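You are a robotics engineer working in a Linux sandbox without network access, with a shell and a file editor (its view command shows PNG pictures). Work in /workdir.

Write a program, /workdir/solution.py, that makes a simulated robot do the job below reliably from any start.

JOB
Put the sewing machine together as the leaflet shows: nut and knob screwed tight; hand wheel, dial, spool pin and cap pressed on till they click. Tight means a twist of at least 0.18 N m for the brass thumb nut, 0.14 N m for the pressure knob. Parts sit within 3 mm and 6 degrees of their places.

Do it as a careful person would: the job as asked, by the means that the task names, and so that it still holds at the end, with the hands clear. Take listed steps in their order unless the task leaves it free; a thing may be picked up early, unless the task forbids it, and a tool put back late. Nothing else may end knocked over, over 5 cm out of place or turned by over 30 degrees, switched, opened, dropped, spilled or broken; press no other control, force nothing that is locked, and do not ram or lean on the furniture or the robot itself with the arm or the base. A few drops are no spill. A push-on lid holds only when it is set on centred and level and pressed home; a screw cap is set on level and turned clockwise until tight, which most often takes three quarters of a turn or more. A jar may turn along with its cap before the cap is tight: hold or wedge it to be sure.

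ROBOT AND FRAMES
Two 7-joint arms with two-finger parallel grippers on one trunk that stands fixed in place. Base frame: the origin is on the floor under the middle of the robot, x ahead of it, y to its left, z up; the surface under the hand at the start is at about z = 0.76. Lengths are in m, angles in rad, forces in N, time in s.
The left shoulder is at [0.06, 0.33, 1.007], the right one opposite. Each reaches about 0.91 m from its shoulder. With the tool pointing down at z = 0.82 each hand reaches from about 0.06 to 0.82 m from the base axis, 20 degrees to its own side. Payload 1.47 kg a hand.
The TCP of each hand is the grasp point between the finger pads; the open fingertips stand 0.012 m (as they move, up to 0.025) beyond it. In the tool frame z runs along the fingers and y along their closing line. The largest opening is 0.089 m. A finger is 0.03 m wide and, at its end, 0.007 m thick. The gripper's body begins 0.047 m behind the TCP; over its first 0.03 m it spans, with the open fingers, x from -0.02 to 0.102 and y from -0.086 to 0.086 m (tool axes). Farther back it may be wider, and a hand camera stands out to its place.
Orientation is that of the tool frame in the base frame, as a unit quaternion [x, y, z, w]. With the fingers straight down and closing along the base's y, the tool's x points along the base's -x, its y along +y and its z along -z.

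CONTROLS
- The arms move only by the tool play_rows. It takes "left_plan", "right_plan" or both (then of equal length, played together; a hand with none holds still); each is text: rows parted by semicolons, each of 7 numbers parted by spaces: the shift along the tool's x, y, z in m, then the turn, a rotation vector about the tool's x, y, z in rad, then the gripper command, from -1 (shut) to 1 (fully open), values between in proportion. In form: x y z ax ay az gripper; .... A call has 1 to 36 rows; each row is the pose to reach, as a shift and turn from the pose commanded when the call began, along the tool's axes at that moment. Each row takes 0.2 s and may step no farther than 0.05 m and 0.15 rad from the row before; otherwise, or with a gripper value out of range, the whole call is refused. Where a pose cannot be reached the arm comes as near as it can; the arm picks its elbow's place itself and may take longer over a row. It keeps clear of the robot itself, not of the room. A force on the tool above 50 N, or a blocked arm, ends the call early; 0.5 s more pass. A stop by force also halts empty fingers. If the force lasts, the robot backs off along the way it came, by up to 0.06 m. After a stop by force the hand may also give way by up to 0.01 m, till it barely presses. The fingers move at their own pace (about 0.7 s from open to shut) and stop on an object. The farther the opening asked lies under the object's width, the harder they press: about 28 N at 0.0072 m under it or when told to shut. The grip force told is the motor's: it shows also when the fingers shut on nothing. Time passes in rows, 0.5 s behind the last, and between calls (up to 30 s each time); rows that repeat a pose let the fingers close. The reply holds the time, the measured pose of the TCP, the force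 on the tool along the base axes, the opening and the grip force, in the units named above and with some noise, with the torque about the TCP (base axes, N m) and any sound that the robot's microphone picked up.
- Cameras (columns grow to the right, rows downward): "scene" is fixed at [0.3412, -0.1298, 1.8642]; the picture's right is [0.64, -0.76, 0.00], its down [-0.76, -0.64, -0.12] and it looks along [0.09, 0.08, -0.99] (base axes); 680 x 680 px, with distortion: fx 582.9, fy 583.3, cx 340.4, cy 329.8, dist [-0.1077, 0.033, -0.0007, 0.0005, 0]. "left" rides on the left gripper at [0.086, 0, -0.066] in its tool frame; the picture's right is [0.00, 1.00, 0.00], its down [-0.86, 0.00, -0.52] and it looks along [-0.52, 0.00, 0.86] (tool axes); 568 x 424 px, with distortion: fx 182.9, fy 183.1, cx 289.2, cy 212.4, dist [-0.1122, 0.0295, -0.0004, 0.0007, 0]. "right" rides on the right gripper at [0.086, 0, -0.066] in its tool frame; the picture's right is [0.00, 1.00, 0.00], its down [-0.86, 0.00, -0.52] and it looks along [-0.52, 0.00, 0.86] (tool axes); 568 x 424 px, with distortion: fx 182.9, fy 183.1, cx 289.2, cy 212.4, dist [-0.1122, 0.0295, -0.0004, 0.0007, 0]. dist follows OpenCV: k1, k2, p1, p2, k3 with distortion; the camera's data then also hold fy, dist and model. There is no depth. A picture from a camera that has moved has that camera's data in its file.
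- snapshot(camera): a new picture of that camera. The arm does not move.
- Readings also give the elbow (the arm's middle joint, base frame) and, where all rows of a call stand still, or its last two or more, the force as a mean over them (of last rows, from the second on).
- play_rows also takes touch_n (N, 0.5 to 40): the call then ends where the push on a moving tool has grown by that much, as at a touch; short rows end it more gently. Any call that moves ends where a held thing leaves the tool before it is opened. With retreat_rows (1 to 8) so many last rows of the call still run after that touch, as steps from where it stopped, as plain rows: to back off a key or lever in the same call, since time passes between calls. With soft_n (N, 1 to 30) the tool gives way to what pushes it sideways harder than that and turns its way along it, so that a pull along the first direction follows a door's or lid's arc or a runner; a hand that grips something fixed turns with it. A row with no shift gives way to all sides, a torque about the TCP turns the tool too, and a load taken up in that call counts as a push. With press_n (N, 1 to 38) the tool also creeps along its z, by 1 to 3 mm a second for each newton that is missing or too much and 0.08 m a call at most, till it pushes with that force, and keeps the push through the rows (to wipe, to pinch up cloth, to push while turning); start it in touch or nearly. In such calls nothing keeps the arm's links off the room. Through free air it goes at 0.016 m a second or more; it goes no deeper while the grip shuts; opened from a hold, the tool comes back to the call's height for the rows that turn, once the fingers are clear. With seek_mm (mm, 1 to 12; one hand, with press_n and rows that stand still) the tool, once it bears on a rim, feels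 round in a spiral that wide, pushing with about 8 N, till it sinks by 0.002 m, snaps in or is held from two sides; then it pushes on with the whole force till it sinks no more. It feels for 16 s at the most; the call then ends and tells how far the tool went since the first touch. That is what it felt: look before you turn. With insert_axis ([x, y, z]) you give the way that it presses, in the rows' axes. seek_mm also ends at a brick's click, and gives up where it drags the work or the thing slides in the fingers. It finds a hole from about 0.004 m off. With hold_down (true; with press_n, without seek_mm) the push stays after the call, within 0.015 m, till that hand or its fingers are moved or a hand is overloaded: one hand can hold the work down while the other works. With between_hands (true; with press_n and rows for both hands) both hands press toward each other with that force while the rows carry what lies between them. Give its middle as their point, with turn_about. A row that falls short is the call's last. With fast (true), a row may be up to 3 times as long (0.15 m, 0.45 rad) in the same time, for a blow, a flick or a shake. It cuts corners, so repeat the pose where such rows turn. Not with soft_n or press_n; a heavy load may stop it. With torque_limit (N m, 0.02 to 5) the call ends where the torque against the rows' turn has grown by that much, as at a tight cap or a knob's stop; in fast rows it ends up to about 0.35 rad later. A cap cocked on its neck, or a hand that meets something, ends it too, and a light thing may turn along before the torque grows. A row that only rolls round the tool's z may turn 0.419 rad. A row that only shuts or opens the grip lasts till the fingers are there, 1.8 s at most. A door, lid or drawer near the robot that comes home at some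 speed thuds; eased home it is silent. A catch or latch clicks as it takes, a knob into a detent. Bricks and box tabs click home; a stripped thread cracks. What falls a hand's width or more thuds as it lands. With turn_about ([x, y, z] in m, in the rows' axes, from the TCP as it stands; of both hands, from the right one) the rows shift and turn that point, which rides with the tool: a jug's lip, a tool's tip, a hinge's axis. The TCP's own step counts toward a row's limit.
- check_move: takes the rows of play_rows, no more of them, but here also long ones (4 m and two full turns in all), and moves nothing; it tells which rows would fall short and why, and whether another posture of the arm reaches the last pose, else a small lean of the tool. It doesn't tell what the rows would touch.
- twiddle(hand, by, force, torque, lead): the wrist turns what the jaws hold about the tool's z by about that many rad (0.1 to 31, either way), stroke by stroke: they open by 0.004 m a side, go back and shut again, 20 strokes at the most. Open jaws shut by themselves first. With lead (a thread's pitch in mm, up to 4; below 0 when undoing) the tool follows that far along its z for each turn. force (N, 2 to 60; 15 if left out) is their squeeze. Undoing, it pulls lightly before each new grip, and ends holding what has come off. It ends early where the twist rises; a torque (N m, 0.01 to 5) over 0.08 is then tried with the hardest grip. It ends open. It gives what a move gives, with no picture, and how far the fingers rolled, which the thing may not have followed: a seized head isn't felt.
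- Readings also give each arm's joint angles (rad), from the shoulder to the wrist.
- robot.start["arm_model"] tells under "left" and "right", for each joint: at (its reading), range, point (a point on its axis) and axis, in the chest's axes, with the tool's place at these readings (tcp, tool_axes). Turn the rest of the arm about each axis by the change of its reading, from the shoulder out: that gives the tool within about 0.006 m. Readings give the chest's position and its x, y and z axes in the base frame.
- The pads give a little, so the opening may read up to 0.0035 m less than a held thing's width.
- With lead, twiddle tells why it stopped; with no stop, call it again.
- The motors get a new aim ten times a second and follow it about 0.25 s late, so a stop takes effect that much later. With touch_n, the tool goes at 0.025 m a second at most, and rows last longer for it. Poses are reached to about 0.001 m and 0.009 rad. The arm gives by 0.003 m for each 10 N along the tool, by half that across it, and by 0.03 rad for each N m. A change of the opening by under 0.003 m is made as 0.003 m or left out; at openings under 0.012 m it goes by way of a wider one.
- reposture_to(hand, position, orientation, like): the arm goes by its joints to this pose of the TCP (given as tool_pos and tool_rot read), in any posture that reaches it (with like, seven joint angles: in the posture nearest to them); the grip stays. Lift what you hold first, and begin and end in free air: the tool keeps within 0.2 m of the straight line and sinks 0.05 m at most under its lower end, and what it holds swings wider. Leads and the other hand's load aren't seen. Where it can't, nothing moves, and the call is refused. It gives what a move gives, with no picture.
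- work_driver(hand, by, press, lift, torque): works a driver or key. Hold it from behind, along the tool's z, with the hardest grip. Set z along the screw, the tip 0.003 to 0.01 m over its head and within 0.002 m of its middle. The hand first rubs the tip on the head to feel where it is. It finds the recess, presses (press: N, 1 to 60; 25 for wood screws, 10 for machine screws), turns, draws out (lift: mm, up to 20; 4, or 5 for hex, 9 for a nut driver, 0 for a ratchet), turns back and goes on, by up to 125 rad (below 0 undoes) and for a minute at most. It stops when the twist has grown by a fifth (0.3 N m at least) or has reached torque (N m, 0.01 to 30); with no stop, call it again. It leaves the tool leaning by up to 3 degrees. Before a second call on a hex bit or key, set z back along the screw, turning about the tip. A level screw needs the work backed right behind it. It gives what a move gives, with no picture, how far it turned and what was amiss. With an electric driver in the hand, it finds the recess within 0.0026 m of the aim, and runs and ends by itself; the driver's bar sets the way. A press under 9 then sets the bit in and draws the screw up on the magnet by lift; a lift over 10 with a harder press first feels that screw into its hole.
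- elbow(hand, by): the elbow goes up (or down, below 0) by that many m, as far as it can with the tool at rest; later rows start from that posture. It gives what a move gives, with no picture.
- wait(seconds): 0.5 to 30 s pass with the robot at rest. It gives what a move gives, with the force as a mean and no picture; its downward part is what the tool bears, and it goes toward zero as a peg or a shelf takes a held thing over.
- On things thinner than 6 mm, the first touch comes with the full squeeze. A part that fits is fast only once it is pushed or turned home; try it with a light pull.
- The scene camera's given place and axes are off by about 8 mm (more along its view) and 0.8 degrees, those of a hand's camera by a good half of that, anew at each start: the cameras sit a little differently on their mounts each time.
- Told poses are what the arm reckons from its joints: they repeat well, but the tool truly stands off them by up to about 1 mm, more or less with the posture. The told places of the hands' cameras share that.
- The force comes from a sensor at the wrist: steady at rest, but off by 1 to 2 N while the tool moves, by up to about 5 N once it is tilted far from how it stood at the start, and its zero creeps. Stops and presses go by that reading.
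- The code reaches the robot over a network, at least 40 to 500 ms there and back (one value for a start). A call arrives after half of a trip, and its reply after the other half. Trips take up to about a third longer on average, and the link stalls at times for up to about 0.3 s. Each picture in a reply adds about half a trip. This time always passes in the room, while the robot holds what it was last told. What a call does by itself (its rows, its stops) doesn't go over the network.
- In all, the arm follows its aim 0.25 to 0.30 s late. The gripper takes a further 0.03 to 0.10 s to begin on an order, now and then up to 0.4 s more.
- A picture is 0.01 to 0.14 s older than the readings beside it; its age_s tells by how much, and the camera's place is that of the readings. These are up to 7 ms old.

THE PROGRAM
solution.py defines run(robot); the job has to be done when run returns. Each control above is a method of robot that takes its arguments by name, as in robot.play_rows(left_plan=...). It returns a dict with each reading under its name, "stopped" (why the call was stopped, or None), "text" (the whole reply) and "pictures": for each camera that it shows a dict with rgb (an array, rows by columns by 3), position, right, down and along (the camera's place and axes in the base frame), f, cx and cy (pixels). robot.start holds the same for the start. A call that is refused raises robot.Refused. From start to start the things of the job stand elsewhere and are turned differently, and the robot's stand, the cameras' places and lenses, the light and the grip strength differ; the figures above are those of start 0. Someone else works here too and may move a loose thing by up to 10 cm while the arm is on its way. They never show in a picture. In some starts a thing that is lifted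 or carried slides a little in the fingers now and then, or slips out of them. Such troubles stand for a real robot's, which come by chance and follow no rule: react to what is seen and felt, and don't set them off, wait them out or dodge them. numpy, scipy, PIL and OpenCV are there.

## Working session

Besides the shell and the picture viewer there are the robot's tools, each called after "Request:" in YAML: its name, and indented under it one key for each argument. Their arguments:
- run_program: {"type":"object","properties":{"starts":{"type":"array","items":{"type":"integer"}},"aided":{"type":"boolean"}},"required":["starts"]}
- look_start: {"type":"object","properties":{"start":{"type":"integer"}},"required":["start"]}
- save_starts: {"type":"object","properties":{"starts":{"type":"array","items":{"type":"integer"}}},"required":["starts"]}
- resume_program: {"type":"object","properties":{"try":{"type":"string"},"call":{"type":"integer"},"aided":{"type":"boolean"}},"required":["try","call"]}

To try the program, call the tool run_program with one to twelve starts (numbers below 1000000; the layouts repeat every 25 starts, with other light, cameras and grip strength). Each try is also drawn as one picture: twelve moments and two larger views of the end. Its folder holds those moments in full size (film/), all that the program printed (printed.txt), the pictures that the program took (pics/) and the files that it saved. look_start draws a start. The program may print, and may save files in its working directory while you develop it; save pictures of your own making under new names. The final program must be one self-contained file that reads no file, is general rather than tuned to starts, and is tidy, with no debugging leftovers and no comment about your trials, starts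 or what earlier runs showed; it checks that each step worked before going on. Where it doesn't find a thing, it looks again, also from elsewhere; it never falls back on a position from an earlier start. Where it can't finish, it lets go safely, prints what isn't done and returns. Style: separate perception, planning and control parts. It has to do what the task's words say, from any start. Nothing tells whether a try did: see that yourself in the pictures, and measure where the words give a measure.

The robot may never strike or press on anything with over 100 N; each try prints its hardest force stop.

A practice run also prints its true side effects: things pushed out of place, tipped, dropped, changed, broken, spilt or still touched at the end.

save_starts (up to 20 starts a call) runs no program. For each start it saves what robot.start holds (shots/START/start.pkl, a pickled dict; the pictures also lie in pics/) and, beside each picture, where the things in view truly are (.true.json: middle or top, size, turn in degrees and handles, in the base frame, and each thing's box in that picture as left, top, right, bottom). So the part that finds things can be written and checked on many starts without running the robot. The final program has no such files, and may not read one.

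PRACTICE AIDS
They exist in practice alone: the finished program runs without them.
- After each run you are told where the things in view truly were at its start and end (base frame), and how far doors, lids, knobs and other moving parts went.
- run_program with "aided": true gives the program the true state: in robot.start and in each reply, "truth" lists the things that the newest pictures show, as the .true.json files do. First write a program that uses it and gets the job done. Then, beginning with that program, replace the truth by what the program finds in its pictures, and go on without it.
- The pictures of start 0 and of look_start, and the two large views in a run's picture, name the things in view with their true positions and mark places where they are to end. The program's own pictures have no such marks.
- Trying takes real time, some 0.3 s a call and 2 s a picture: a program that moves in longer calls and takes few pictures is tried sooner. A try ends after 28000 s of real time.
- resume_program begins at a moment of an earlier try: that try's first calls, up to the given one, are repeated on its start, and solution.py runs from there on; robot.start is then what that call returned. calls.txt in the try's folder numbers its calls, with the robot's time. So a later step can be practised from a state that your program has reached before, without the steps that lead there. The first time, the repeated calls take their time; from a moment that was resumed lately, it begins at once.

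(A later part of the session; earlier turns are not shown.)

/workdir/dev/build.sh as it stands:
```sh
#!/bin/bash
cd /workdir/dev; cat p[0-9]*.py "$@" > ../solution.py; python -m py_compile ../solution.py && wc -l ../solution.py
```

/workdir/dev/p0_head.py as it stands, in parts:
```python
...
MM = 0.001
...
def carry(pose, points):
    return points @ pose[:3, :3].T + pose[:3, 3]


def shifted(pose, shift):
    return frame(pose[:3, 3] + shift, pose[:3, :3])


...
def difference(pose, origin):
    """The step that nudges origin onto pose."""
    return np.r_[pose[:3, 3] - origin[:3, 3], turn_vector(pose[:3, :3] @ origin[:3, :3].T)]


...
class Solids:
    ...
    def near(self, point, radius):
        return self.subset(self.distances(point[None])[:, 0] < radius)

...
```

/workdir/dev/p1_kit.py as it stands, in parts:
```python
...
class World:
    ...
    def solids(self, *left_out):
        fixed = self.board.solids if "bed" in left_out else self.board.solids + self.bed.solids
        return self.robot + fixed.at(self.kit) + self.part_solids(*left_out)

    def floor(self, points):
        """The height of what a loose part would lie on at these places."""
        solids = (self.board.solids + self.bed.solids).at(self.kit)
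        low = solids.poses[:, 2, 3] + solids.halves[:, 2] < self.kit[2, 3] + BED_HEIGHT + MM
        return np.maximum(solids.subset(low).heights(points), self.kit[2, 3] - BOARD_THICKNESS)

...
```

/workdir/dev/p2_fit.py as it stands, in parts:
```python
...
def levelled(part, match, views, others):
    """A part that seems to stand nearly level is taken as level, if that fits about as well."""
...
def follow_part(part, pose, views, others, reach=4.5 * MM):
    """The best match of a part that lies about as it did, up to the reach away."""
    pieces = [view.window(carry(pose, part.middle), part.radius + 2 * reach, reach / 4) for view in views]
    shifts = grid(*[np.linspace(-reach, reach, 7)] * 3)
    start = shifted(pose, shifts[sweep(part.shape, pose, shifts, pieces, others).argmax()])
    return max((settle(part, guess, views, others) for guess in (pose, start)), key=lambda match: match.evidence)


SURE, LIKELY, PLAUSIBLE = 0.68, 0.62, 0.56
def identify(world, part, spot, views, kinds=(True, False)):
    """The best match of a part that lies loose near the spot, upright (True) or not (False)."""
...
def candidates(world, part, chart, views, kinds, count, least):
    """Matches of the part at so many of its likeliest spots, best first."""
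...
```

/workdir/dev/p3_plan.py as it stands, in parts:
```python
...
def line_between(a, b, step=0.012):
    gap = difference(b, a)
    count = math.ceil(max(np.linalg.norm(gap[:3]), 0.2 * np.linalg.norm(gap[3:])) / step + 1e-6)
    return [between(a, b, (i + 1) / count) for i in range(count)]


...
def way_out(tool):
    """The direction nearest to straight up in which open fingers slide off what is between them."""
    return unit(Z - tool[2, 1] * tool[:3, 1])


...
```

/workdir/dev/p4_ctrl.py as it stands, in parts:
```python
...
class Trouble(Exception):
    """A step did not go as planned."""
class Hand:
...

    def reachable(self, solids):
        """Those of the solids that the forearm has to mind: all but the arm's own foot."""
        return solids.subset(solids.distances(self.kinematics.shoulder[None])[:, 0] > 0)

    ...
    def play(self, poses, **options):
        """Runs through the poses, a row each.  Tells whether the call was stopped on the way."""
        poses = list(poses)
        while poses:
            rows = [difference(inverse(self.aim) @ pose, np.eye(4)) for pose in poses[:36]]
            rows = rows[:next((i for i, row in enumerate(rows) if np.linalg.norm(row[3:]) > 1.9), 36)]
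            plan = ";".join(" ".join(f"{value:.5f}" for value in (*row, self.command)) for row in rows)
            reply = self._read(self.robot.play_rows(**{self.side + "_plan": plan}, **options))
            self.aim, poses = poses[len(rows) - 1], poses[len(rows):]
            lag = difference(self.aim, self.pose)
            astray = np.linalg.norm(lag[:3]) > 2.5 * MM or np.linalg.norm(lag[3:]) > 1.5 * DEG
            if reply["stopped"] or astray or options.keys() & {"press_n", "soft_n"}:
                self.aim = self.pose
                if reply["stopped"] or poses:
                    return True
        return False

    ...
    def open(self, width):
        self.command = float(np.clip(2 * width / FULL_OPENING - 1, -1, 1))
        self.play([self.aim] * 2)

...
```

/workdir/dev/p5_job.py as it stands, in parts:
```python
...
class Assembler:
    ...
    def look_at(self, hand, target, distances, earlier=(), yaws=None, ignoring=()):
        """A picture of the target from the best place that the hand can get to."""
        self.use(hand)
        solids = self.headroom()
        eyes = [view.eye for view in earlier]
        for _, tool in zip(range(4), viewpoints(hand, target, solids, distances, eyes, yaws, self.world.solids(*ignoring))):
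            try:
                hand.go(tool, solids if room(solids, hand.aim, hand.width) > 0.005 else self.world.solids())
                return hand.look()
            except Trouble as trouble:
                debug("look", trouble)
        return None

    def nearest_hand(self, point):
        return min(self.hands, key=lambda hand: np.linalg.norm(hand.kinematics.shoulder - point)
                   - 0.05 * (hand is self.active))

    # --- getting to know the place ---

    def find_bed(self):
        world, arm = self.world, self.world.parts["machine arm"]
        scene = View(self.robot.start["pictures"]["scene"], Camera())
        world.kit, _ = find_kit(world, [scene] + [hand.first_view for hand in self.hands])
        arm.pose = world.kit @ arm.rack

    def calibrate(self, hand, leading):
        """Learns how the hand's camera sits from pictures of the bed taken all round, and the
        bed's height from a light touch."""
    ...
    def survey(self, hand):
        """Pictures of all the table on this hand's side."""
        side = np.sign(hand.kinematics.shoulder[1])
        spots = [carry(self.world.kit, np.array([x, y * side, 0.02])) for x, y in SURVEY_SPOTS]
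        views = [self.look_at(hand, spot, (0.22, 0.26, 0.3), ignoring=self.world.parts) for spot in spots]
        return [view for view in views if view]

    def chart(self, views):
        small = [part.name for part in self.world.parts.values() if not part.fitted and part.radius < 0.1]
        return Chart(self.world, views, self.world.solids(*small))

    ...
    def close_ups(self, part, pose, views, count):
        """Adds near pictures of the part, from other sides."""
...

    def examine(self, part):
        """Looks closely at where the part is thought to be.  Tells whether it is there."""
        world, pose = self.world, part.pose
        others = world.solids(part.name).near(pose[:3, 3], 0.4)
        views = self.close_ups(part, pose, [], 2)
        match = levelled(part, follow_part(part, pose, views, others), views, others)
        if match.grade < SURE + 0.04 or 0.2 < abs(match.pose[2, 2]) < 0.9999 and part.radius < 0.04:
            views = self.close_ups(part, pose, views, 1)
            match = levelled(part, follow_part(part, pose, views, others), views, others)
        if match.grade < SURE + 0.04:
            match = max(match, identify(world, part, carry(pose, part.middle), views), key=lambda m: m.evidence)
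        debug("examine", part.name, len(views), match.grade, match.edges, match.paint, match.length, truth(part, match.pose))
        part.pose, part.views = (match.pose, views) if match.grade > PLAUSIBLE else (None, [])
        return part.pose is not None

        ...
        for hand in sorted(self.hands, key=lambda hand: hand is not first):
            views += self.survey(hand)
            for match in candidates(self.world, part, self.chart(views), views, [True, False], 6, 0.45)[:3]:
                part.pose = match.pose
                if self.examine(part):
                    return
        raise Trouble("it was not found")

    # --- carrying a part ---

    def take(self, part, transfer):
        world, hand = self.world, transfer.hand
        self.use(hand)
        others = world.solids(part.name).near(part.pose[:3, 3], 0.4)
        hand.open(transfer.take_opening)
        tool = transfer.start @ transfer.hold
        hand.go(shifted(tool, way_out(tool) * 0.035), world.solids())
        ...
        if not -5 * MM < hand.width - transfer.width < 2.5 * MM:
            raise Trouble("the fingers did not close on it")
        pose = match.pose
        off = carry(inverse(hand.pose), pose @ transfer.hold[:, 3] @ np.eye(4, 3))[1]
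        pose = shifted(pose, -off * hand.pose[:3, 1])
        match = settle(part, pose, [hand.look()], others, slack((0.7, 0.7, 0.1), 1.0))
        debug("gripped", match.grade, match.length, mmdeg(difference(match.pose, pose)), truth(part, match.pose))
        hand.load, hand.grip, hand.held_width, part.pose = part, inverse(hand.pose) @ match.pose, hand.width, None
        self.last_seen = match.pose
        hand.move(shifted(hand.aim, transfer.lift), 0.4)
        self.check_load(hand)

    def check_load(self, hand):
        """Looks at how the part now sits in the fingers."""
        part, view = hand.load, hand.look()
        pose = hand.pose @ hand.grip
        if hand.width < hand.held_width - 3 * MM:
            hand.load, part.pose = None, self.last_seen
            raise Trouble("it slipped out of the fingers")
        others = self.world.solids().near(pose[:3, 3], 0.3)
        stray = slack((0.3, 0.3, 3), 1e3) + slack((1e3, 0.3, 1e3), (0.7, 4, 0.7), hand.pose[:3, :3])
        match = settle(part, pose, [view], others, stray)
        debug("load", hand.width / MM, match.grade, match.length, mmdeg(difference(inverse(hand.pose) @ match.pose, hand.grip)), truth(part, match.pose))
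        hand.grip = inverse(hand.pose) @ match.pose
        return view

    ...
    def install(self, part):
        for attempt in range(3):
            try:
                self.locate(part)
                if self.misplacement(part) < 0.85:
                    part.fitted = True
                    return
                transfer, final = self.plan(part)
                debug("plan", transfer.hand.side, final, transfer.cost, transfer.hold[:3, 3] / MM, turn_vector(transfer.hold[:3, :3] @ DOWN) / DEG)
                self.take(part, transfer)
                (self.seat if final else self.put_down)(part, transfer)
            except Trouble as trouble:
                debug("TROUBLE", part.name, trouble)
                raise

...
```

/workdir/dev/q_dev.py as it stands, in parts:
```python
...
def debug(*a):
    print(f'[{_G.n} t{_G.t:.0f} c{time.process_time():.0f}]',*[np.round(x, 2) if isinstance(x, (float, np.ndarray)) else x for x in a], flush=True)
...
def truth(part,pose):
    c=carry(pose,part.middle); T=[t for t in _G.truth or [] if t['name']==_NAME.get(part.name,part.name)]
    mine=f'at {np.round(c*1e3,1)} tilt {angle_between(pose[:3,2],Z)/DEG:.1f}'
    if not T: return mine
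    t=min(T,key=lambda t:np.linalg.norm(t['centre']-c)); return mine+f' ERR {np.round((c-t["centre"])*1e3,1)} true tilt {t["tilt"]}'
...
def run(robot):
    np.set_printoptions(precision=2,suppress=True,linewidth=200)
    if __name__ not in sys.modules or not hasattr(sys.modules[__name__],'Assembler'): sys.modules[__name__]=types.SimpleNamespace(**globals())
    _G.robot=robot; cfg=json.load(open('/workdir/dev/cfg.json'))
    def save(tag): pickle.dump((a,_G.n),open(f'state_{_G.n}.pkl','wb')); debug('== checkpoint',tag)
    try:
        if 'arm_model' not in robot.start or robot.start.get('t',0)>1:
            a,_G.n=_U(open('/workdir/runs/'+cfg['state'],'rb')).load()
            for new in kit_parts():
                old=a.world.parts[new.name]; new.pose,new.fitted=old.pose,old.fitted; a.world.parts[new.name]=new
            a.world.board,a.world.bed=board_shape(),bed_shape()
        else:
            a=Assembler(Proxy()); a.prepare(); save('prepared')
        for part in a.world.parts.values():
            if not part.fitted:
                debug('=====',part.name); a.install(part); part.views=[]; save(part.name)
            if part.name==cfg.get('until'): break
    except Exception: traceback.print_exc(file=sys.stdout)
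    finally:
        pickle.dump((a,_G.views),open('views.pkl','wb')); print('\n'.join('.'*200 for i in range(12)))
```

```bash
cd /workdir/runs/011_start3; grep -v '^\.\.\.' printed.txt | cut -c1-260; ls; tail -5 calls.txt; tail -40 trace.txt | cut -c1-250
```

```text
[15 t41 c8] cal0 right [455.13  -0.3  770.01] [-1.   0.7 -4.7 -0.   0.2 -0.9]
[20 t57 c9] cal1 right [455.1  -0.3 769.4  -0.1  -0.1   0.1] [-0.8  0.3 -4.1 -0.1  0.1 -0.9] 0.84 0.97 [130.22 133.49 122.55]
[22 t63 c10] elbow 0.02 [ 1.3  -0.43 -0.45  2.53 -0.21  1.01  0.99] [ 0.   0.  -0.2  0.   0.   0. ] None 63.2
[25 t68 c10] elbow 0.03 [ 0.76 -0.95 -0.54  2.78 -0.46  1.26  0.96] [ 0.   0.1  0.2  0.  -0.1  0.1] None 68.2
[32 t82 c10] elbow 0.01 [ 0.1  -0.64 -0.24  2.09 -0.15  1.68  1.46] [ 0.1 -0.4 -0.   0.   0.1  0. ] None 82.1
[44 t108 c14] cal0 left [453.88   0.47 769.01] [ 0.6 -2.8 -1.8  0.  -0.2 -0.2]
[49 t122 c15] cal1 left [453.9   0.5 768.8  -0.1  -0.   -0. ] [ 0.6 -3.  -1.6 -0.  -0.2 -0.2] 0.84 0.98 [169.55 172.72 159.03]
[57 t135 c19] rack needle plate 0.79 1791.24 [ 0.5  0.1  0.  -0.   0.5  0.1]
[57 t135 c20] rack machine arm 0.78 2527.18 [-0.  -0.8  0.1 -0.2 -0.4 -0.1]
[57 t135 c20] rack top cover 0.91 1854.83 [-0.3  0.1 -0.1  0.1  0.3 -0.1]
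[57 t135 c21] rack needle bar 0.7 271.55 [-0.6  0.5  0.2  2.1  2.9 -2.5]
[57 t135 c21] rack spool pin 0.76 254.56 [ 0.  -0.2 -0.3  0.7 -0.6 -0. ]
[57 t135 c21] rack tension dial 0.75 599.72 [ 0.2  0.2  0.2  2.4  1.  -0. ]
[57 t135 c22] rack hand wheel 0.71 1217.88 [-0.   0.2  0.  -0.3  0.1 -0.4]
[57 t135 c22] rack felt pad 0.78 414.89 [ 0.2 -0.1 -0.5 -0.3 -1.1  5.3]
[57 t135 c23] stock cotton reel [True] [0.71] at [ 522.4 -285.6  790. ] tilt 0.0 ERR [ 0.4 -0.6  1. ] true tilt 0
[57 t135 c23] stock brass thumb nut [True] [0.77] at [267.4   1.  767.4] tilt 0.0 ERR [ 0.4 -1.   0.4] true tilt 0
[57 t135 c24] stock bobbin case [True] [0.83] at [474.1 190.7 773.5] tilt 0.0 ERR [ 0.1 -0.3  0.5] true tilt 0
[57 t135 c25] stock spool cap [True] [0.76] at [ 260.4 -156.5  765.9] tilt 0.0 ERR [ 0.4 -0.5 -0.1] true tilt 0
[57 t135 c25] stock pressure knob [True] [0.74] at [513.9 291.7 777.2] tilt 0.0 ERR [-0.1 -0.3  0.2] true tilt 0
[57 t135 c30] stock feed dog [True] [0.65] at [450.9 239.8 776.6] tilt 0.0 ERR [-0.1 -0.2 -0.4] true tilt 0
[57 t135 c30] stock lower bobbin [True] [0.83] at [383.2 171.7 775.1] tilt 0.0 ERR [ 0.2 -0.3  0.1] true tilt 0
[57 t135 c31] stock winder bobbin [True] [0.73] at [607.8 401.1 766.2] tilt 0.0 ERR [-0.2  0.1  0.2] true tilt 1
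[57 t135 c31] == checkpoint prepared
[57 t135 c31] ===== bobbin case
[61 t158 c32] examine bobbin case 2 0.75 0.73 0.84 550.84 at [473.8 190.8 774.3] tilt 0.0 ERR [-0.2 -0.2  1.3] true tilt 0
[61 t158 c32] misplacement bobbin case [ 44.87 106.07 -17.88] 0.09
[61 t158 c35] plan left True 7.19 [-0.01  0.   30.45] [0. 0. 0.]
[64 t167 c36] hover 0.73 220.47 [ 0.3 -0.1 -0.  -0.  -0.  -0. ] at [474.1 190.7 774.2] tilt 0.0 ERR [ 0.1 -0.3  1.2] true tilt 0
[67 t173 c36] at grasp [ 0.1  0.5  0.5 -0.1  0.1 -0. ] [ 0.29 -0.11  0.04]
[68 t174 c36] shut 31.6 31.8 [ 0.32 -0.09  0.14] [-0.  -0.1  0.4 -0.2  0.1 -0. ]
[69 t174 c36] gripped 0.69 235.28 [ 0.2 -0.2 -0.   0.4  0.2 -0. ] at [474.2 190.4 774.2] tilt 0.4 ERR [ 0.2 -0.6  0.2] true tilt 0
[71 t177 c36] load 31.6 0.7 231.29 [-0.1 -0.  -0.   0.2  1.6 -0. ] at [473.6 190.4 809.1] tilt 1.4 ERR [-0.4 -0.6  0.1] true tilt 0
[73 t181 c36] load 31.6 0.74 230.85 [-0.1 -0.   0.1 -0.2  0.1  0. ] at [428.5  84.5 809.7] tilt 0.2 ERR [-0.5 -0.5  0.7] true tilt 1
[73 t181 c36] carrier 0.91 1002.93 [-0.1 -0.2  0.2 -0.   0.  -0.1]
[74 t183 c36] above [-0.1  0.1  0.  -0.  -0.1  0.2] [ 0.25 -0.01 -0.2 ]
[75 t185 c36] felt True -0.08 [ 0.3 -0.2 -0.1 -0.  -0.1  0.1] [ 0.6 -0.4  0.2]
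[81 t196 c37] examine bobbin case 2 0.78 0.71 0.98 475.87 at [429.   84.4 791.8] tilt 0.0 ERR [-0.  -0.6  0.8] true tilt 0
[81 t196 c37] misplacement bobbin case [ 0.01 -0.25 -0.32] 0.09
[81 t196 c37] == checkpoint bobbin case
[81 t196 c37] ===== feed dog
[88 t211 c41] examine feed dog 3 0.69 0.68 0.76 730.85 at [450.7 239.4 777.3] tilt 0.0 ERR [-0.3 -0.6  0.3] true tilt 0
[88 t211 c41] misplacement feed dog [-18.28 154.69 -17.89] 0.16
[88 t211 c44] plan left True 1.2 [ 0.    0.   28.37] [0. 0. 0.]
[92 t225 c44] hover 0.63 183.61 [-0.1  0.2 -0.   0.  -0.   0.1] at [450.6 239.7 777.3] tilt 0.0 ERR [-0.4 -0.3  0.3] true tilt 0
[95 t230 c44] at grasp [-0.1 -0.5  0.5 -0.   0.2  0.1] [ 0.19 -0.12 -0.08]
[96 t232 c44] shut 28.3 27.8 [-0.01 -0.02  0.04] [ 0.1 -0.5  0.4 -0.1  0.   0.1]
[97 t232 c44] gripped 0.65 188.18 [ 0.3 -0.  -0.   0.3  0.5  0.3] at [451.  239.1 777.2] tilt 0.6 ERR [-0.   0.1  0.2] true tilt 0
[98 t234 c44] TROUBLE feed dog the left hand did not get where it was sent
Traceback (most recent call last):
  File "solution.py", line 2101, in run
    debug('=====',part.name); a.install(part); part.views=[]; save(part.name)
                              ~~~~~~~~~^^^^^^
  File "solution.py", line 2041, in install
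    self.take(part, transfer)
    ~~~~~~~~~^^^^^^^^^^^^^^^^
  File "solution.py", line 1932, in take
    hand.move(shifted(hand.aim, transfer.lift), 0.4)
    ~~~~~~~~~^^^^^^^^^^^^^^^^^^^^^^^^^^^^^^^^^^^^^^^
  File "solution.py", line 1680, in move
    self.follow([[goal]], pace)
    ~~~~~~~~~~~^^^^^^^^^^^^^^^^
  File "solution.py", line 1658, in follow
    raise Trouble(f"the {self.side} hand did not get where it was sent")
<run_path>.Trouble: the left hand did not get where it was sent
calls.txt
film
film.png
pics
printed.txt
solution.py
state_57.pkl
state_81.pkl
trace.txt
views.pkl
94 228.8 s play_rows
95 230.0 s play_rows
96 231.6 s play_rows
97 231.8 s snapshot
98 233.7 s play_rows
left_joint angles: [0.023, 0.089, 0.201, 2.496, -0.031, 0.559, 0.251]
left_elbow: [0.1369, 0.3179, 1.2941]
right_tool_pos: [0.3311, -0.4127, 1.1379]
right_tool_rot: [0.708, -0.706, 0.001, 0.002]
right_force: [0.0, -0.3, 0.1]
right_mean force: [0.09, -0.26, 0.09]
right_torque: [0.05, 0.01, 0.0]
right_grip_width: 0.0888
right_grasp_force: 0.0
right_joint angles: [0.096, -0.642, -0.239, 2.093, -0.147, 1.679, 1.456]
right_elbow: [-0.0731, -0.3549, 1.272]
left joints allow a turn about the tool's z of: [3.316, -2.793]
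chest position: [-0.0, 0.0001, 1.007]
chest axes: [[1.0, 0.0, 0.0], [0.0, 1.0, 0.0], [0.0, 0.0, 1.0]]
#97 snapshot {'camera': 'left'}

#98 play_rows {'left_plan': '5 rows .. 0.00001 -0.00000 -0.03500 0.00000 0.00000 0.00000 -1.00000'}
t: 233.7
left_tool_pos: [0.4505, 0.2401, 0.8336]
left_tool_rot: [1.0, 0.001, 0.0, 0.001]
left_force: [0.2, 0.0, -0.1]
left_mean force: [0.04, 0.17, 0.27]
left_torque: [-0.02, 0.03, -0.01]
left_grip_width: 0.0
left_grasp_force: 20.5
left_joint angles: [0.021, -0.005, 0.204, 2.475, 0.003, 0.672, 0.225]
left_elbow: [0.1101, 0.318, 1.2998]
right_tool_pos: [0.3311, -0.4126, 1.1378]
right_tool_rot: [0.708, -0.706, 0.001, 0.002]
right_force: [0.0, -0.2, 0.1]
right_mean force: [0.06, -0.3, 0.06]
right_torque: [0.03, 0.01, 0.0]
right_grip_width: 0.0888
right_grasp_force: 0.1
right_joint angles: [0.096, -0.642, -0.239, 2.093, -0.147, 1.679, 1.456]
right_elbow: [-0.0731, -0.3549, 1.272]
left joints allow a turn about the tool's z of: [3.142, -2.793]
chest position: [-0.0, 0.0001, 1.007]
chest axes: [[1.0, 0.0, 0.0], [0.0, 1.0, 0.0], [0.0, 0.0, 1.0]]
stopped in row 5 (left hand): the held thing left the tool; the commanded pose is now the measured one
```

```bash
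cd /workdir/runs/011_start3; grep -v '^right\|^chest\|elbow:\|joint angles\|joints allow' trace.txt | awk '/^#7[3-7] /,/^#78/' | cut -c1-250; grep -v '^right\|^chest\|elbow:\|joint angles\|joints allow' trace.txt | awk '/^#9[3-8] /,/^#99/' | cut -c1-250; ls pics | tail -8; ls film
```

```text
#73 snapshot {'camera': 'left'}

#74 play_rows {'left_plan': '4 rows .. 0.00067 0.00026 0.00808 0.00097 -0.00138 0.00354 -1.00000'}
t: 183.0
left_tool_pos: [0.4299, 0.0855, 0.8274]
left_tool_rot: [1.0, 0.002, -0.011, 0.005]
left_force: [0.5, -0.1, 0.0]
left_mean force: [0.25, -0.01, -0.2]
left_torque: [-0.01, 0.08, -0.01]
left_grip_width: 0.0316
left_grasp_force: 27.8
#75 play_rows {'left_plan': '7 rows .. 0.00031 -0.00011 0.01302 0.00000 0.00000 0.00000 -1.00000', 'touch_n': 4.0}
t: 185.1
left_tool_pos: [0.4303, 0.0852, 0.8183]
left_tool_rot: [1.0, 0.001, -0.011, 0.005]
left_force: [0.6, -0.4, 0.2]
left_torque: [0.03, 0.09, 0.0]
left_grip_width: 0.0316
left_grasp_force: 28.0
stopped in row 7 (left hand): the force on the tool changed by as much as was asked; the commanded pose now lies on the row's line, as far along as the tool got
#76 play_rows {'left_plan': '2 rows .. 0.00000 0.00000 0.00000 0.00000 0.00000 0.00000 -0.21798'}
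t: 186.7
left_tool_pos: [0.4303, 0.0853, 0.8182]
left_tool_rot: [1.0, -0.001, -0.011, 0.005]
left_force: [0.5, -0.1, 0.0]
left_mean force: [0.31, 0.0, 0.06]
left_torque: [0.19, 0.04, 0.04]
left_grip_width: 0.0331
left_grasp_force: 0.1
#77 play_rows {'left_plan': '5 rows .. -0.00066 0.00000 -0.02999 0.00000 0.00000 0.00000 -0.21798'}
t: 188.5
left_tool_pos: [0.4306, 0.086, 0.8483]
left_tool_rot: [1.0, -0.001, -0.011, 0.005]
left_force: [0.3, -0.4, -0.2]
left_mean force: [0.15, -0.08, -0.03]
left_torque: [0.04, 0.06, -0.02]
left_grip_width: 0.0343
left_grasp_force: 0.0
#78 play_rows {'left_plan': '7 rows .. -0.04389 -0.01104 -0.00154 0.01419 0.01975 0.39308 -0.21798'}
#93 play_rows {'left_plan': '2 rows .. -0.00009 -0.00033 0.00939 0.00005 0.00335 0.00131 -0.06067'}
t: 226.2
left_tool_pos: [0.4508, 0.2399, 0.8236]
left_tool_rot: [1.0, 0.001, -0.002, 0.0]
left_force: [0.4, -0.3, 0.2]
left_torque: [0.02, 0.07, -0.02]
left_grip_width: 0.0415
left_grasp_force: 0.0
#94 play_rows {'left_plan': '9 rows .. -0.00000 0.00000 0.02500 0.00000 0.00000 0.00000 -0.06067', 'touch_n': 4.0}
t: 228.8
left_tool_pos: [0.4506, 0.24, 0.7981]
left_tool_rot: [1.0, 0.001, -0.002, 0.0]
left_force: [0.1, -0.1, 0.1]
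left_torque: [0.0, 0.02, -0.01]
left_grip_width: 0.0415
left_grasp_force: 0.1
#95 play_rows {'left_plan': '2 rows .. 0.00000 0.00000 0.00000 0.00000 0.00000 0.00000 -0.06067'}
t: 230.0
left_tool_pos: [0.4506, 0.24, 0.7983]
left_tool_rot: [1.0, 0.001, -0.002, 0.0]
left_force: [0.1, -0.3, -0.2]
left_mean force: [0.19, -0.12, -0.08]
left_torque: [0.03, 0.01, -0.01]
left_grip_width: 0.0415
left_grasp_force: 0.1
#96 play_rows {'left_plan': '3 rows .. 0.00000 0.00000 0.00000 0.00000 0.00000 0.00000 -1.00000'}
t: 231.6
left_tool_pos: [0.4508, 0.24, 0.7982]
left_tool_rot: [1.0, 0.001, 0.0, 0.001]
left_force: [-0.2, 0.2, -0.1]
left_mean force: [-0.01, -0.02, 0.04]
left_torque: [-0.06, -0.02, -0.01]
left_grip_width: 0.0283
left_grasp_force: 27.6
#97 snapshot {'camera': 'left'}

#98 play_rows {'left_plan': '5 rows .. 0.00001 -0.00000 -0.03500 0.00000 0.00000 0.00000 -1.00000'}
t: 233.7
left_tool_pos: [0.4505, 0.2401, 0.8336]
left_tool_rot: [1.0, 0.001, 0.0, 0.001]
left_force: [0.2, 0.0, -0.1]
left_mean force: [0.04, 0.17, 0.27]
left_torque: [-0.02, 0.03, -0.01]
left_grip_width: 0.0
left_grasp_force: 20.5
stopped in row 5 (left hand): the held thing left the tool; the commanded pose is now the measured one
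109_left.json
109_left.png
112_left.json
112_left.png
117_left.json
117_left.png
122_left.json
122_left.png
00_0s.png
01_15s.png
02_36s.png
03_51s.png
04_63s.png
05_82s.png
06_98s.png
07_120s.png
08_153s.png
09_174s.png
10_211s.png
11_234s.png
```

View /workdir/runs/011_start3/film.png

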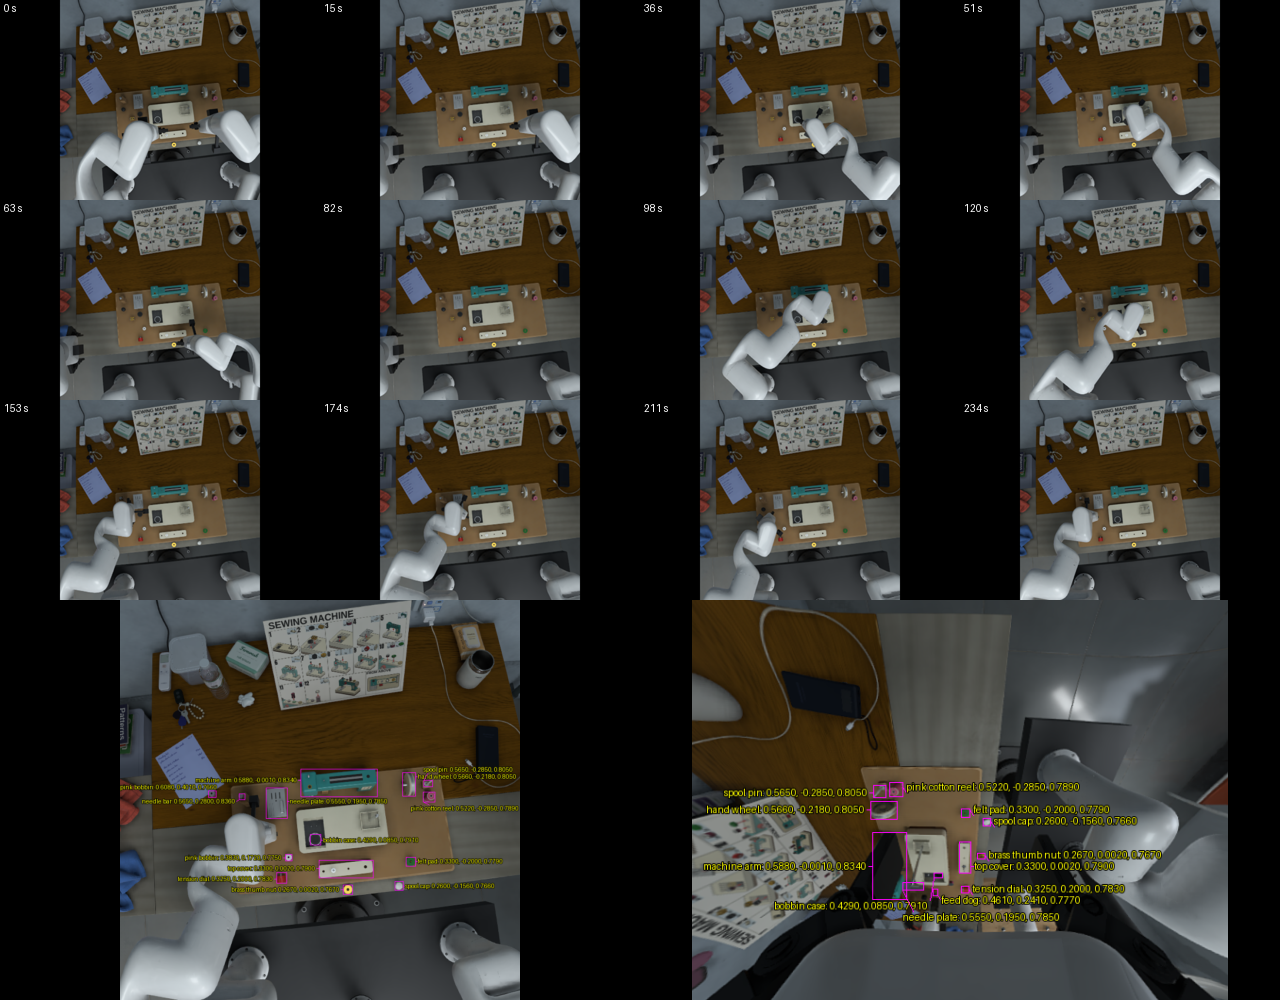

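```bash
cd /workdir/dev; python - <<'EOF'
s=open('p5_job.py').read()
a=s.index('    def examine(self, part)'); b=s.index('    # --- carrying a part ---')
s=s[:a]+'''    def examine(self, part, seen):
        """Looks closely at where the part is thought to be.  Tells whether it is there, and adds
        the pictures to those seen."""
        world, pose = self.world, part.pose
        others = world.solids(part.name).near(pose[:3, 3], 0.4)
        views = self.close_ups(part, pose, [], 2)
        match = levelled(part, follow_part(part, pose, views, others), views, others)
        if match.grade < SURE + 0.04 or 0.2 < abs(match.pose[2, 2]) < 0.9999 and part.radius < 0.04:
            views = self.close_ups(part, pose, views, 1)
            match = levelled(part, follow_part(part, pose, views, others), views, others)
        if match.grade < LIKELY + 0.04:
            match = max(match, identify(world, part, carry(pose, part.middle), views), key=lambda m: m.evidence)
        debug("examine", part.name, len(views), match.grade, match.edges, match.paint, match.length, truth(part, match.pose))
        part.pose = match.pose if match.grade > PLAUSIBLE else None
        seen += views
        return part.pose is not None

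    def locate(self, part):
        """Makes sure where the part is; searches the table if it is not where it was last seen."""
        last, views = part.pose, []
        if last is not None and self.examine(part, views):
            return
        first = self.active if last is None else self.nearest_hand(last[:3, 3])
        for hand in [None] * bool(views) + sorted(self.hands, key=lambda hand: hand is not first):
            views += self.survey(hand) if hand else []
            for match in candidates(self.world, part, self.chart(views), views, [True, False], 6 if hand else 2,
                                    0.45 if hand else PLAUSIBLE)[:3]:
                part.pose = match.pose
                if self.examine(part, views):
                    return
        raise Trouble("it was not found")

'''+s[b:]
s=s.replace('''        self.last_seen = match.pose
''','')
s=s.replace('''        if hand.width < hand.held_width - 3 * MM:
            hand.load, part.pose = None, self.last_seen
            raise Trouble("it slipped out of the fingers")
''','')
s=s.replace('''            except Trouble as trouble:
                debug("TROUBLE", part.name, trouble)
                raise
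''','''            except Trouble as trouble:
                debug("TROUBLE", part.name, trouble)
                self.recover(part)
        raise Trouble("no luck")

    def recover(self, part):
        """Gets the working hand empty and clear after a mishap."""
        hand = self.active
        if hand.lost_load():
            pose = hand.pose @ hand.grip
            drop = carry(pose, part.hull)[:, 2].min() - self.world.floor(pose[None, :3, 3])[0]
            hand.load, part.pose = None, shifted(pose, -Z * drop)
        elif hand.load:
            raise Trouble("still holding")
        if hand.command < 0.9:
            hand.open(hand.width + 0.008)
        hand.play(line_between(hand.aim, shifted(hand.aim, way_out(hand.aim) * 0.03)))
''')
s=s.replace("for attempt in range(3):\n            try:","for attempt in range(6):\n            try:")
open('p5_job.py','w').write(s)
s=open('p4_ctrl.py').read()
s=s.replace('''    def reachable(self''','''    def lost_load(self):
        return self.load is not None and self.width < self.held_width - 3 * MM

    def reachable(self''')
s=s.replace('''            lag = difference(self.aim, self.pose)
''','''            if self.lost_load():
                self.aim = self.pose
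                raise Trouble("it slipped out of the fingers")
            lag = difference(self.aim, self.pose)
''')
open('p4_ctrl.py','w').write(s)
s=open('q_dev.py').read()
s=s.replace("part.views=[]; ","")
s=s.replace("except Exception: traceback.print_exc(file=sys.stdout)","except Exception: traceback.print_exc(file=sys.stdout,limit=-3)")
open('q_dev.py','w').write(s)
EOF
echo '{"until":"machine arm","state":"011_start3/state_81.pkl"}' > cfg.json; ./build.sh q_dev.py; sed -n 79,83p ../runs/011_start3/calls.txt
```

```text
2123 ../solution.py
79 191.2 s snapshot
80 196.0 s play_rows
81 196.3 s snapshot
82 198.9 s play_rows
83 199.2 s snapshot
```

Request:
resume_program:
  try: "011_start3"
  call: 81
  aided: true

```text
start 3: the program ran to its end; ended at 459 s after 126 calls; force stops 0; side effects: none; picture: runs/012_start3/film.png
truly, at the start (base frame, m): feed dog middle [0.451, 0.24, 0.777], turned -90.0 degrees; bobbin case middle [0.474, 0.191, 0.773], turned -100.0 degrees; pink bobbin middle [0.383, 0.172, 0.775], turned 97.0 degrees; pink bobbin middle [0.608, 0.401, 0.766], turned 104.0 degrees; needle plate middle [0.555, 0.195, 0.785], turned -90.0 degrees; machine arm middle [0.588, -0.001, 0.834], turned -90.0 degrees; top cover middle [0.33, 0.002, 0.79], turned -90.0 degrees; needle bar middle [0.565, 0.28, 0.836], turned -90.0 degrees; felt pad middle [0.33, -0.2, 0.779], turned -90.0 degrees; pink cotton reel middle [0.522, -0.285, 0.789], turned 57.0 degrees; brass thumb nut middle [0.267, 0.002, 0.767], turned -101.0 degrees; pressure knob middle [0.514, 0.292, 0.777], turned 150.0 degrees; hand wheel middle [0.566, -0.218, 0.805], turned -180.0 degrees; tension dial middle [0.325, 0.2, 0.783], turned -90.0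 degrees; spool pin middle [0.565, -0.285, 0.805], turned -90.0 degrees; spool cap middle [0.26, -0.156, 0.766], turned -101.0 degrees
truly, at the end (base frame, m): pink bobbin middle [0.608, 0.401, 0.766], turned 104.0 degrees; needle plate middle [0.447, 0.085, 0.813], turned -91.0 degrees; machine arm middle [0.469, -0.001, 0.874], turned -90.0 degrees; top cover middle [0.33, 0.002, 0.79], turned -90.0 degrees; needle bar middle [0.565, 0.28, 0.836], turned -90.0 degrees; felt pad middle [0.33, -0.2, 0.779], turned -90.0 degrees; pink cotton reel middle [0.522, -0.285, 0.789], turned 57.0 degrees; brass thumb nut middle [0.267, 0.002, 0.767], turned -101.0 degrees; pressure knob middle [0.514, 0.292, 0.777], turned 150.0 degrees; hand wheel middle [0.566, -0.218, 0.805], turned -180.0 degrees; tension dial middle [0.325, 0.2, 0.783], turned -90.0 degrees; spool pin middle [0.565, -0.285, 0.805], turned -90.0 degrees; spool cap middle [0.26, -0.156, 0.766], turned -101.0 degrees; machine bed middle [0.455, 0.0, 0.859], turned -90.0 degrees; brown work board middle [0.455, 0.0, 0.82], turned -90.0 degrees; wrist strap middle [0.576, -0.43, 0.762]
placement machine arm [ 0.44  0.05 -0.79] 0.35
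[207 t459 c28] == checkpoint machine arm
........................................................................................................................................................................................................
........................................................................................................................................................................................................
........................................................................................................................................................................................................
........................................................................................................................................................................................................
........................................................................................................................................................................................................
........................................................................................................................................................................................................
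........................................................................................................................................................................................................
........................................................................................................................................................................................................
........................................................................................................................................................................................................
........................................................................................................................................................................................................
........................................................................................................................................................................................................
........................................................................................................................................................................................................
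```

```bash
cd /workdir/runs/012_start3; grep -v '^\.\.\.' printed.txt | cut -c1-220; ls *.pkl; tail -2 calls.txt
```

```text
[81 t0 c1] ===== feed dog
[88 t211 c3] examine feed dog 3 0.69 0.66 0.78 732.09 at [450.6 239.5 777.4] tilt 0.0 ERR [-0.4 -0.5  0.4] true tilt 0
[88 t211 c3] misplacement feed dog [-18.34 154.8  -17.73] 0.29
[88 t211 c7] plan left True 1.19 [ 0.    0.   28.37] [0. 0. 0.]
[92 t224 c7] hover 0.66 183.26 [ 0.4  0.3 -0.  -0.   0.  -0.3] at [451.  239.8 777.4] tilt 0.0 ERR [ 0.  -0.2  0.4] true tilt 0
[95 t229 c7] at grasp [ 0.1 -0.4  0.3 -0.  -0.2  0.2] [ 0.26 -0.01 -0.01]
[96 t231 c7] shut 28.1 27.8 [ 0.53 -0.06  0.29] [-0.1 -0.3  0.7  0.1 -0.   0.2]
[97 t231 c7] gripped 0.64 185.19 [-0.3 -0.   0.  -0.2 -0.1  0.2] at [450.7 239.6 777.4] tilt 0.2 ERR [-0.3 -0.4  0.4] true tilt 0
[98 t233 c7] TROUBLE feed dog it slipped out of the fingers
[104 t244 c9] examine feed dog 2 0.72 0.71 0.81 469.35 at [450.2 239.5 777.3] tilt 0.0 ERR [-0.8 -0.5  0.3] true tilt 0
[104 t244 c9] misplacement feed dog [-18.8  154.77 -17.89] 0.37
[104 t244 c10] plan left True 1.2 [ 0.    0.   28.37] [  0.   0. 180.]
[107 t252 c11] hover 0.63 183.09 [ 0.3  0.1 -0.   0.  -0.  -0.1] at [450.5 239.6 777.3] tilt 0.0 ERR [-0.5 -0.4  0.3] true tilt 0
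[110 t257 c11] at grasp [ 0.   0.3  0.4  0.3 -0.1 -0.1] [ 0.19 -0.22  0.17]
[111 t259 c11] shut 28.1 27.8 [ 0.2  -0.32  0.25] [ 0.   0.2  0.4  0.3 -0.1 -0.1]
[112 t259 c11] gripped 0.65 186.36 [-0.2 -0.   0.  -0.1  0.1  0. ] at [450.4 239.8 777.3] tilt 0.2 ERR [-0.6 -0.2  0.3] true tilt 0
[114 t261 c11] load 28.1 0.63 186.28 [ 0.1  0.  -0.  -0.1  0.2  0.1] at [450.1 240.  812.6] tilt 0.3 ERR [ 0.1 -0.   0.6] true tilt 0
[117 t274 c12] load 28.1 0.75 186.94 [-0.1 -0.   0.3  0.  -1.2 -0. ] at [468.8  84.5 814.9] tilt 1.1 ERR [-0.2 -0.5  0.9] true tilt 0
[117 t274 c12] carrier 0.87 1117.37 [ 0.3 -0.1  0.1  0.   0.  -0.1]
[118 t276 c12] above [ 0.1 -0.  -0.1 -0.4 -0.4 -0.2] [ 0.4  -0.02 -0.27]
[119 t278 c12] felt True -0.18 [-0.2  0.6 -0.2 -0.4 -0.4 -0.2] [-0.1 -0.1  0.5]
[128 t298 c14] examine feed dog 3 0.68 0.71 0.69 713.35 at [469.2  84.8 794.8] tilt 0.0 ERR [ 0.2 -0.2 -0.2] true tilt 0
[128 t298 c14] misplacement feed dog [ 0.18  0.11 -0.37] 0.34
[128 t298 c14] == checkpoint feed dog
[128 t298 c14] ===== lower bobbin
[133 t308 c16] examine lower bobbin 2 0.83 0.84 0.93 304.99 at [383.  171.7 775.7] tilt 0.0 ERR [-0.  -0.3  0.7] true tilt 0
[133 t308 c16] misplacement lower bobbin [-46.    86.98 -19.89] 0.09
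[133 t308 c17] plan left True 2.98 [-0.01  0.   33.09] [0. 0. 0.]
[136 t313 c17] hover 0.78 128.44 [ 0.5 -0.4  0.  -0.  -0.   0. ] at [383.4 171.3 775.8] tilt 0.0 ERR [ 0.4 -0.7  0.8] true tilt 0
[139 t319 c17] at grasp [ 0.  -0.4  0.4 -0.1 -0.2 -0. ] [ 0.24 -0.1   0.31]
[140 t321 c17] shut 19.6 20.2 [ 0.22 -0.04  0.2 ] [ 0.1 -0.4  0.4 -0.   0.3 -0.1]
[141 t321 c17] gripped 0.76 137.72 [-0.3  0.9  0.   0.2  0.1 -0. ] at [383.1 172.1 775.8] tilt 0.3 ERR [0.1 0.1 0.8] true tilt 0
[143 t323 c18] load 19.6 0.81 137.5 [-0.1  0.1 -0.   0.   0.   0. ] at [382.6 172.  810.8] tilt 0.2 ERR [-0.4 -0.   0.8] true tilt 0
[145 t328 c18] load 19.6 0.76 138.11 [ 0.  -0.  -0.1 -0.2 -0.9 -0. ] at [429.2  84.8 814.6] tilt 0.7 ERR [ 0.2 -0.2  0.6] true tilt 1
[145 t328 c18] carrier 0.89 972.33 [-0.4  0.1  0.1 -0.   0.  -0.1]
[146 t330 c18] above [-0.  -0.2  0.2  0.1 -0.1  0.2] [ 0.28 -0.09  0.12]
[147 t332 c18] felt True 0.51 [ 0.1 -0.2  0.5  0.1 -0.1  0.2] [-0.1  0.   0. ]
[153 t341 c19] examine lower bobbin 2 0.86 0.93 0.93 235.04 at [429.1  84.3 796.5] tilt 0.0 ERR [ 0.1 -0.7  0.5] true tilt 0
[153 t341 c19] misplacement lower bobbin [ 0.09 -0.38  0.85] 0.09
[153 t341 c19] == checkpoint lower bobbin
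[153 t341 c19] ===== needle plate
[157 t350 c20] examine needle plate 2 0.82 0.74 1.0 1401.09 at [554.7 194.7 786. ] tilt 0.0 ERR [-0.3 -0.3  1. ] true tilt 0
[157 t350 c20] misplacement needle plate [107.76 109.98 -27.68] 0.21
[157 t350 c21] plan left True 1.53 [ -4.   -18.    33.38] [  0.   0. 180.]
[160 t357 c21] hover 0.83 561.52 [-0.3  0.1 -0.1 -0.  -0.   0.2] at [554.4 194.8 785.8] tilt 0.1 ERR [-0.6 -0.2  0.8] true tilt 0
[163 t362 c21] at grasp [ 0.6 -0.6  0.  -0.2  0.1  0.2] [ 0.19 -0.29  0.21]
[164 t364 c21] shut 10.0 8.0 [0.24 0.04 0.34] [ 0.6 -0.4  0.1 -0.1  0.1  0.3]
[165 t364 c22] gripped 0.85 498.15 [ 0.1 -0.7  0.  -1.4  0.5  0.6] at [554.6 193.9 785.9] tilt 1.5 ERR [-0.4 -0.1  0.9] true tilt 0
[167 t366 c22] load 10.0 0.83 521.51 [ 0.1  0.1 -0.4 -0.6  0.2  0.1] at [554.2 193.8 816.1] tilt 2.2 ERR [ 0.2 -0.2  1.1] true tilt 0
[169 t370 c22] load 10.0 0.79 524.75 [-0.1  0.   0.2 -0.5 -0.3 -0.3] at [446.9  84.4 829.6] tilt 0.8 ERR [-0.1  0.4  0.6] true tilt 2
[169 t370 c22] carrier 0.88 844.04 [-0.2  0.1  0.2  0.  -0.  -0.1]
[170 t372 c22] above [ 0.4  0.8 -0.4 -0.2 -0.2  0.1] [ 0.32 -0.31 -1.33]
[171 t373 c22] felt True 4.15 [ 0.8  0.2  4.1 -0.2 -0.   0. ] [ 0.4 -0.3 -1. ]
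[172 t375 c22] felt True 3.35 [ 0.5  0.2  3.3 -0.3 -0.6  0. ] [-0.2  0.   0. ]
[173 t384 c22] seek 0.45 [ 0.6  0.3  0.4 -0.3  1.7 -0.6] [ 0.93 -0.01  6.48]
[174 t385 c22] felt True 0.45 [ 0.6  0.4  0.4 -0.3  1.7 -0.6] [ 0.2 -0.2  0.5]
[180 t395 c23] examine needle plate 2 0.78 0.68 0.99 1226.42 at [447.2  85.1 813.9] tilt 0.0 ERR [0.2 0.1 0.9] true tilt 0
[180 t395 c23] misplacement needle plate [0.21 0.39 0.2 ] 1.93
[180 t395 c23] == checkpoint needle plate
[180 t395 c23] ===== machine arm
[184 t403 c24] examine machine arm 2 0.88 0.84 0.96 2080.67 at [587.5  -1.  835.3] tilt 0.0 ERR [-0.5 -0.   1.3] true tilt 0
[184 t403 c24] misplacement machine arm [120.47  -0.   -39.91] 0.23
[184 t403 c26] plan left True 0.53 [ 0.   79.   96.47] [ -0.  -0. -90.]
[188 t414 c26] hover 0.86 1098.0 [-0.6 -1.  -0.1 -0.2  0.  -0. ] at [587.   -1.9 834.9] tilt 0.2 ERR [-1.  -0.9  0.9] true tilt 0
[191 t420 c26] at grasp [ 0.9  0.1  0.4 -0.1  0.1  0.2] [ 0.38 -0.2   0.15]
[192 t421 c26] shut 43.9 44.4 [ 0.45 -0.32  0.23] [ 0.7  0.1  0.3  0.1 -0.1  0. ]
[193 t421 c26] gripped 0.74 691.63 [ 0.5  0.3  0.1  0.1 -0.4  0.1] at [587.6  -1.6 835.1] tilt 0.4 ERR [-1.4 -0.6  0.1] true tilt 0
[195 t424 c26] load 43.9 0.77 693.9 [-0.5 -0.  -0.6  0.  -0.3 -0. ] at [587.5  -2.1 864.8] tilt 0.5 ERR [-1.5 -1.1  0.8] true tilt 0
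[197 t429 c27] load 43.9 0.72 694.43 [-0.2 -0.3 -0.1  0.2 -0.1 -0. ] at [ 466.3   -0.6 1026.9] tilt 0.1 ERR [-1.7 -0.6  0.9] true tilt 0
[197 t429 c27] carrier 0.16 0.0 [-0. -0.  0. -0. -0. -0.]
[198 t431 c27] above [ 0.1  0.  -0.4 -0.  -0.2 -0.2] [ 0.29  0.02 -4.65]
[201 t448 c27] felt True 0.05 [ 0.1 -0.2  0.  -0.1 -0.1 -0.2] [ 0.1 -0.2 -3.8]
[207 t459 c28] examine machine arm 2 0.81 0.74 0.95 2018.19 at [467.4  -1.  874.4] tilt 0.0 ERR [-1.6  0.   0.4] true tilt 1
[207 t459 c28] misplacement machine arm [ 0.44  0.05 -0.79] 0.35
[207 t459 c28] == checkpoint machine arm
state_128.pkl
state_153.pkl
state_180.pkl
state_207.pkl
views.pkl
206 458.6 s play_rows
207 458.9 s snapshot
```

```bash
cd /workdir/dev; echo '{"until":"spool pin","state":"012_start3/state_207.pkl"}' > cfg.json; sed -i "s/print('\\\\n'.join('.'\*200 for i in range(12)))/print('\\\\n'*2500)/" q_dev.py; tail -2 q_dev.py; ./build.sh q_dev.py
```

```text
    finally:
        pickle.dump((a,_G.views),open('views.pkl','wb')); print('\n'*2500)
2123 ../solution.py
```

Request:
resume_program:
  try: "012_start3"
  call: 207
  aided: true

```text
start 3: the program ran to its end; ended at 648 s after 87 calls; force stops 0; side effects: none; picture: runs/013_start3/film.png
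truly, at the start (base frame, m): feed dog middle [0.451, 0.24, 0.777], turned -90.0 degrees; bobbin case middle [0.474, 0.191, 0.773], turned -100.0 degrees; pink bobbin middle [0.383, 0.172, 0.775], turned 97.0 degrees; pink bobbin middle [0.608, 0.401, 0.766], turned 104.0 degrees; needle plate middle [0.555, 0.195, 0.785], turned -90.0 degrees; machine arm middle [0.588, -0.001, 0.834], turned -90.0 degrees; top cover middle [0.33, 0.002, 0.79], turned -90.0 degrees; needle bar middle [0.565, 0.28, 0.836], turned -90.0 degrees; felt pad middle [0.33, -0.2, 0.779], turned -90.0 degrees; pink cotton reel middle [0.522, -0.285, 0.789], turned 57.0 degrees; brass thumb nut middle [0.267, 0.002, 0.767], turned -101.0 degrees; pressure knob middle [0.514, 0.292, 0.777], turned 150.0 degrees; hand wheel middle [0.566, -0.218, 0.805], turned -180.0 degrees; tension dial middle [0.325, 0.2, 0.783], turned -90.0 degrees; spool pin middle [0.565, -0.285, 0.805], turned -90.0 degrees; spool cap middle [0.26, -0.156, 0.766], turned -101.0 degrees
truly, at the end (base frame, m): feed dog middle [0.405, 0.274, 0.777], turned -177.0 degrees; pink bobbin middle [0.608, 0.401, 0.766], turned 104.0 degrees; needle plate middle [0.447, 0.085, 0.813], turned -90.0 degrees; machine arm middle [0.459, 0.275, 0.8], turned 99.0 degrees; top cover middle [0.468, -0.025, 0.83], turned -92.0 degrees; needle bar middle [0.565, 0.28, 0.836], turned -90.0 degrees; felt pad middle [0.33, -0.2, 0.779], turned -90.0 degrees; pink cotton reel middle [0.522, -0.285, 0.789], turned 57.0 degrees; brass thumb nut middle [0.267, 0.002, 0.767], turned -101.0 degrees; pressure knob middle [0.519, 0.291, 0.777], turned 153.0 degrees; hand wheel middle [0.566, -0.218, 0.805], turned -180.0 degrees; tension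 dial middle [0.325, 0.2, 0.783], turned -90.0 degrees; spool pin middle [0.565, -0.285, 0.805], turned -90.0 degrees; spool cap middle [0.26, -0.156, 0.766], turned -101.0 degrees; machine bed middle [0.455, 0.0, 0.859], turned -90.0 degrees; brown work board middle [0.455, 0.0, 0.82], turned -90.0 degrees
```

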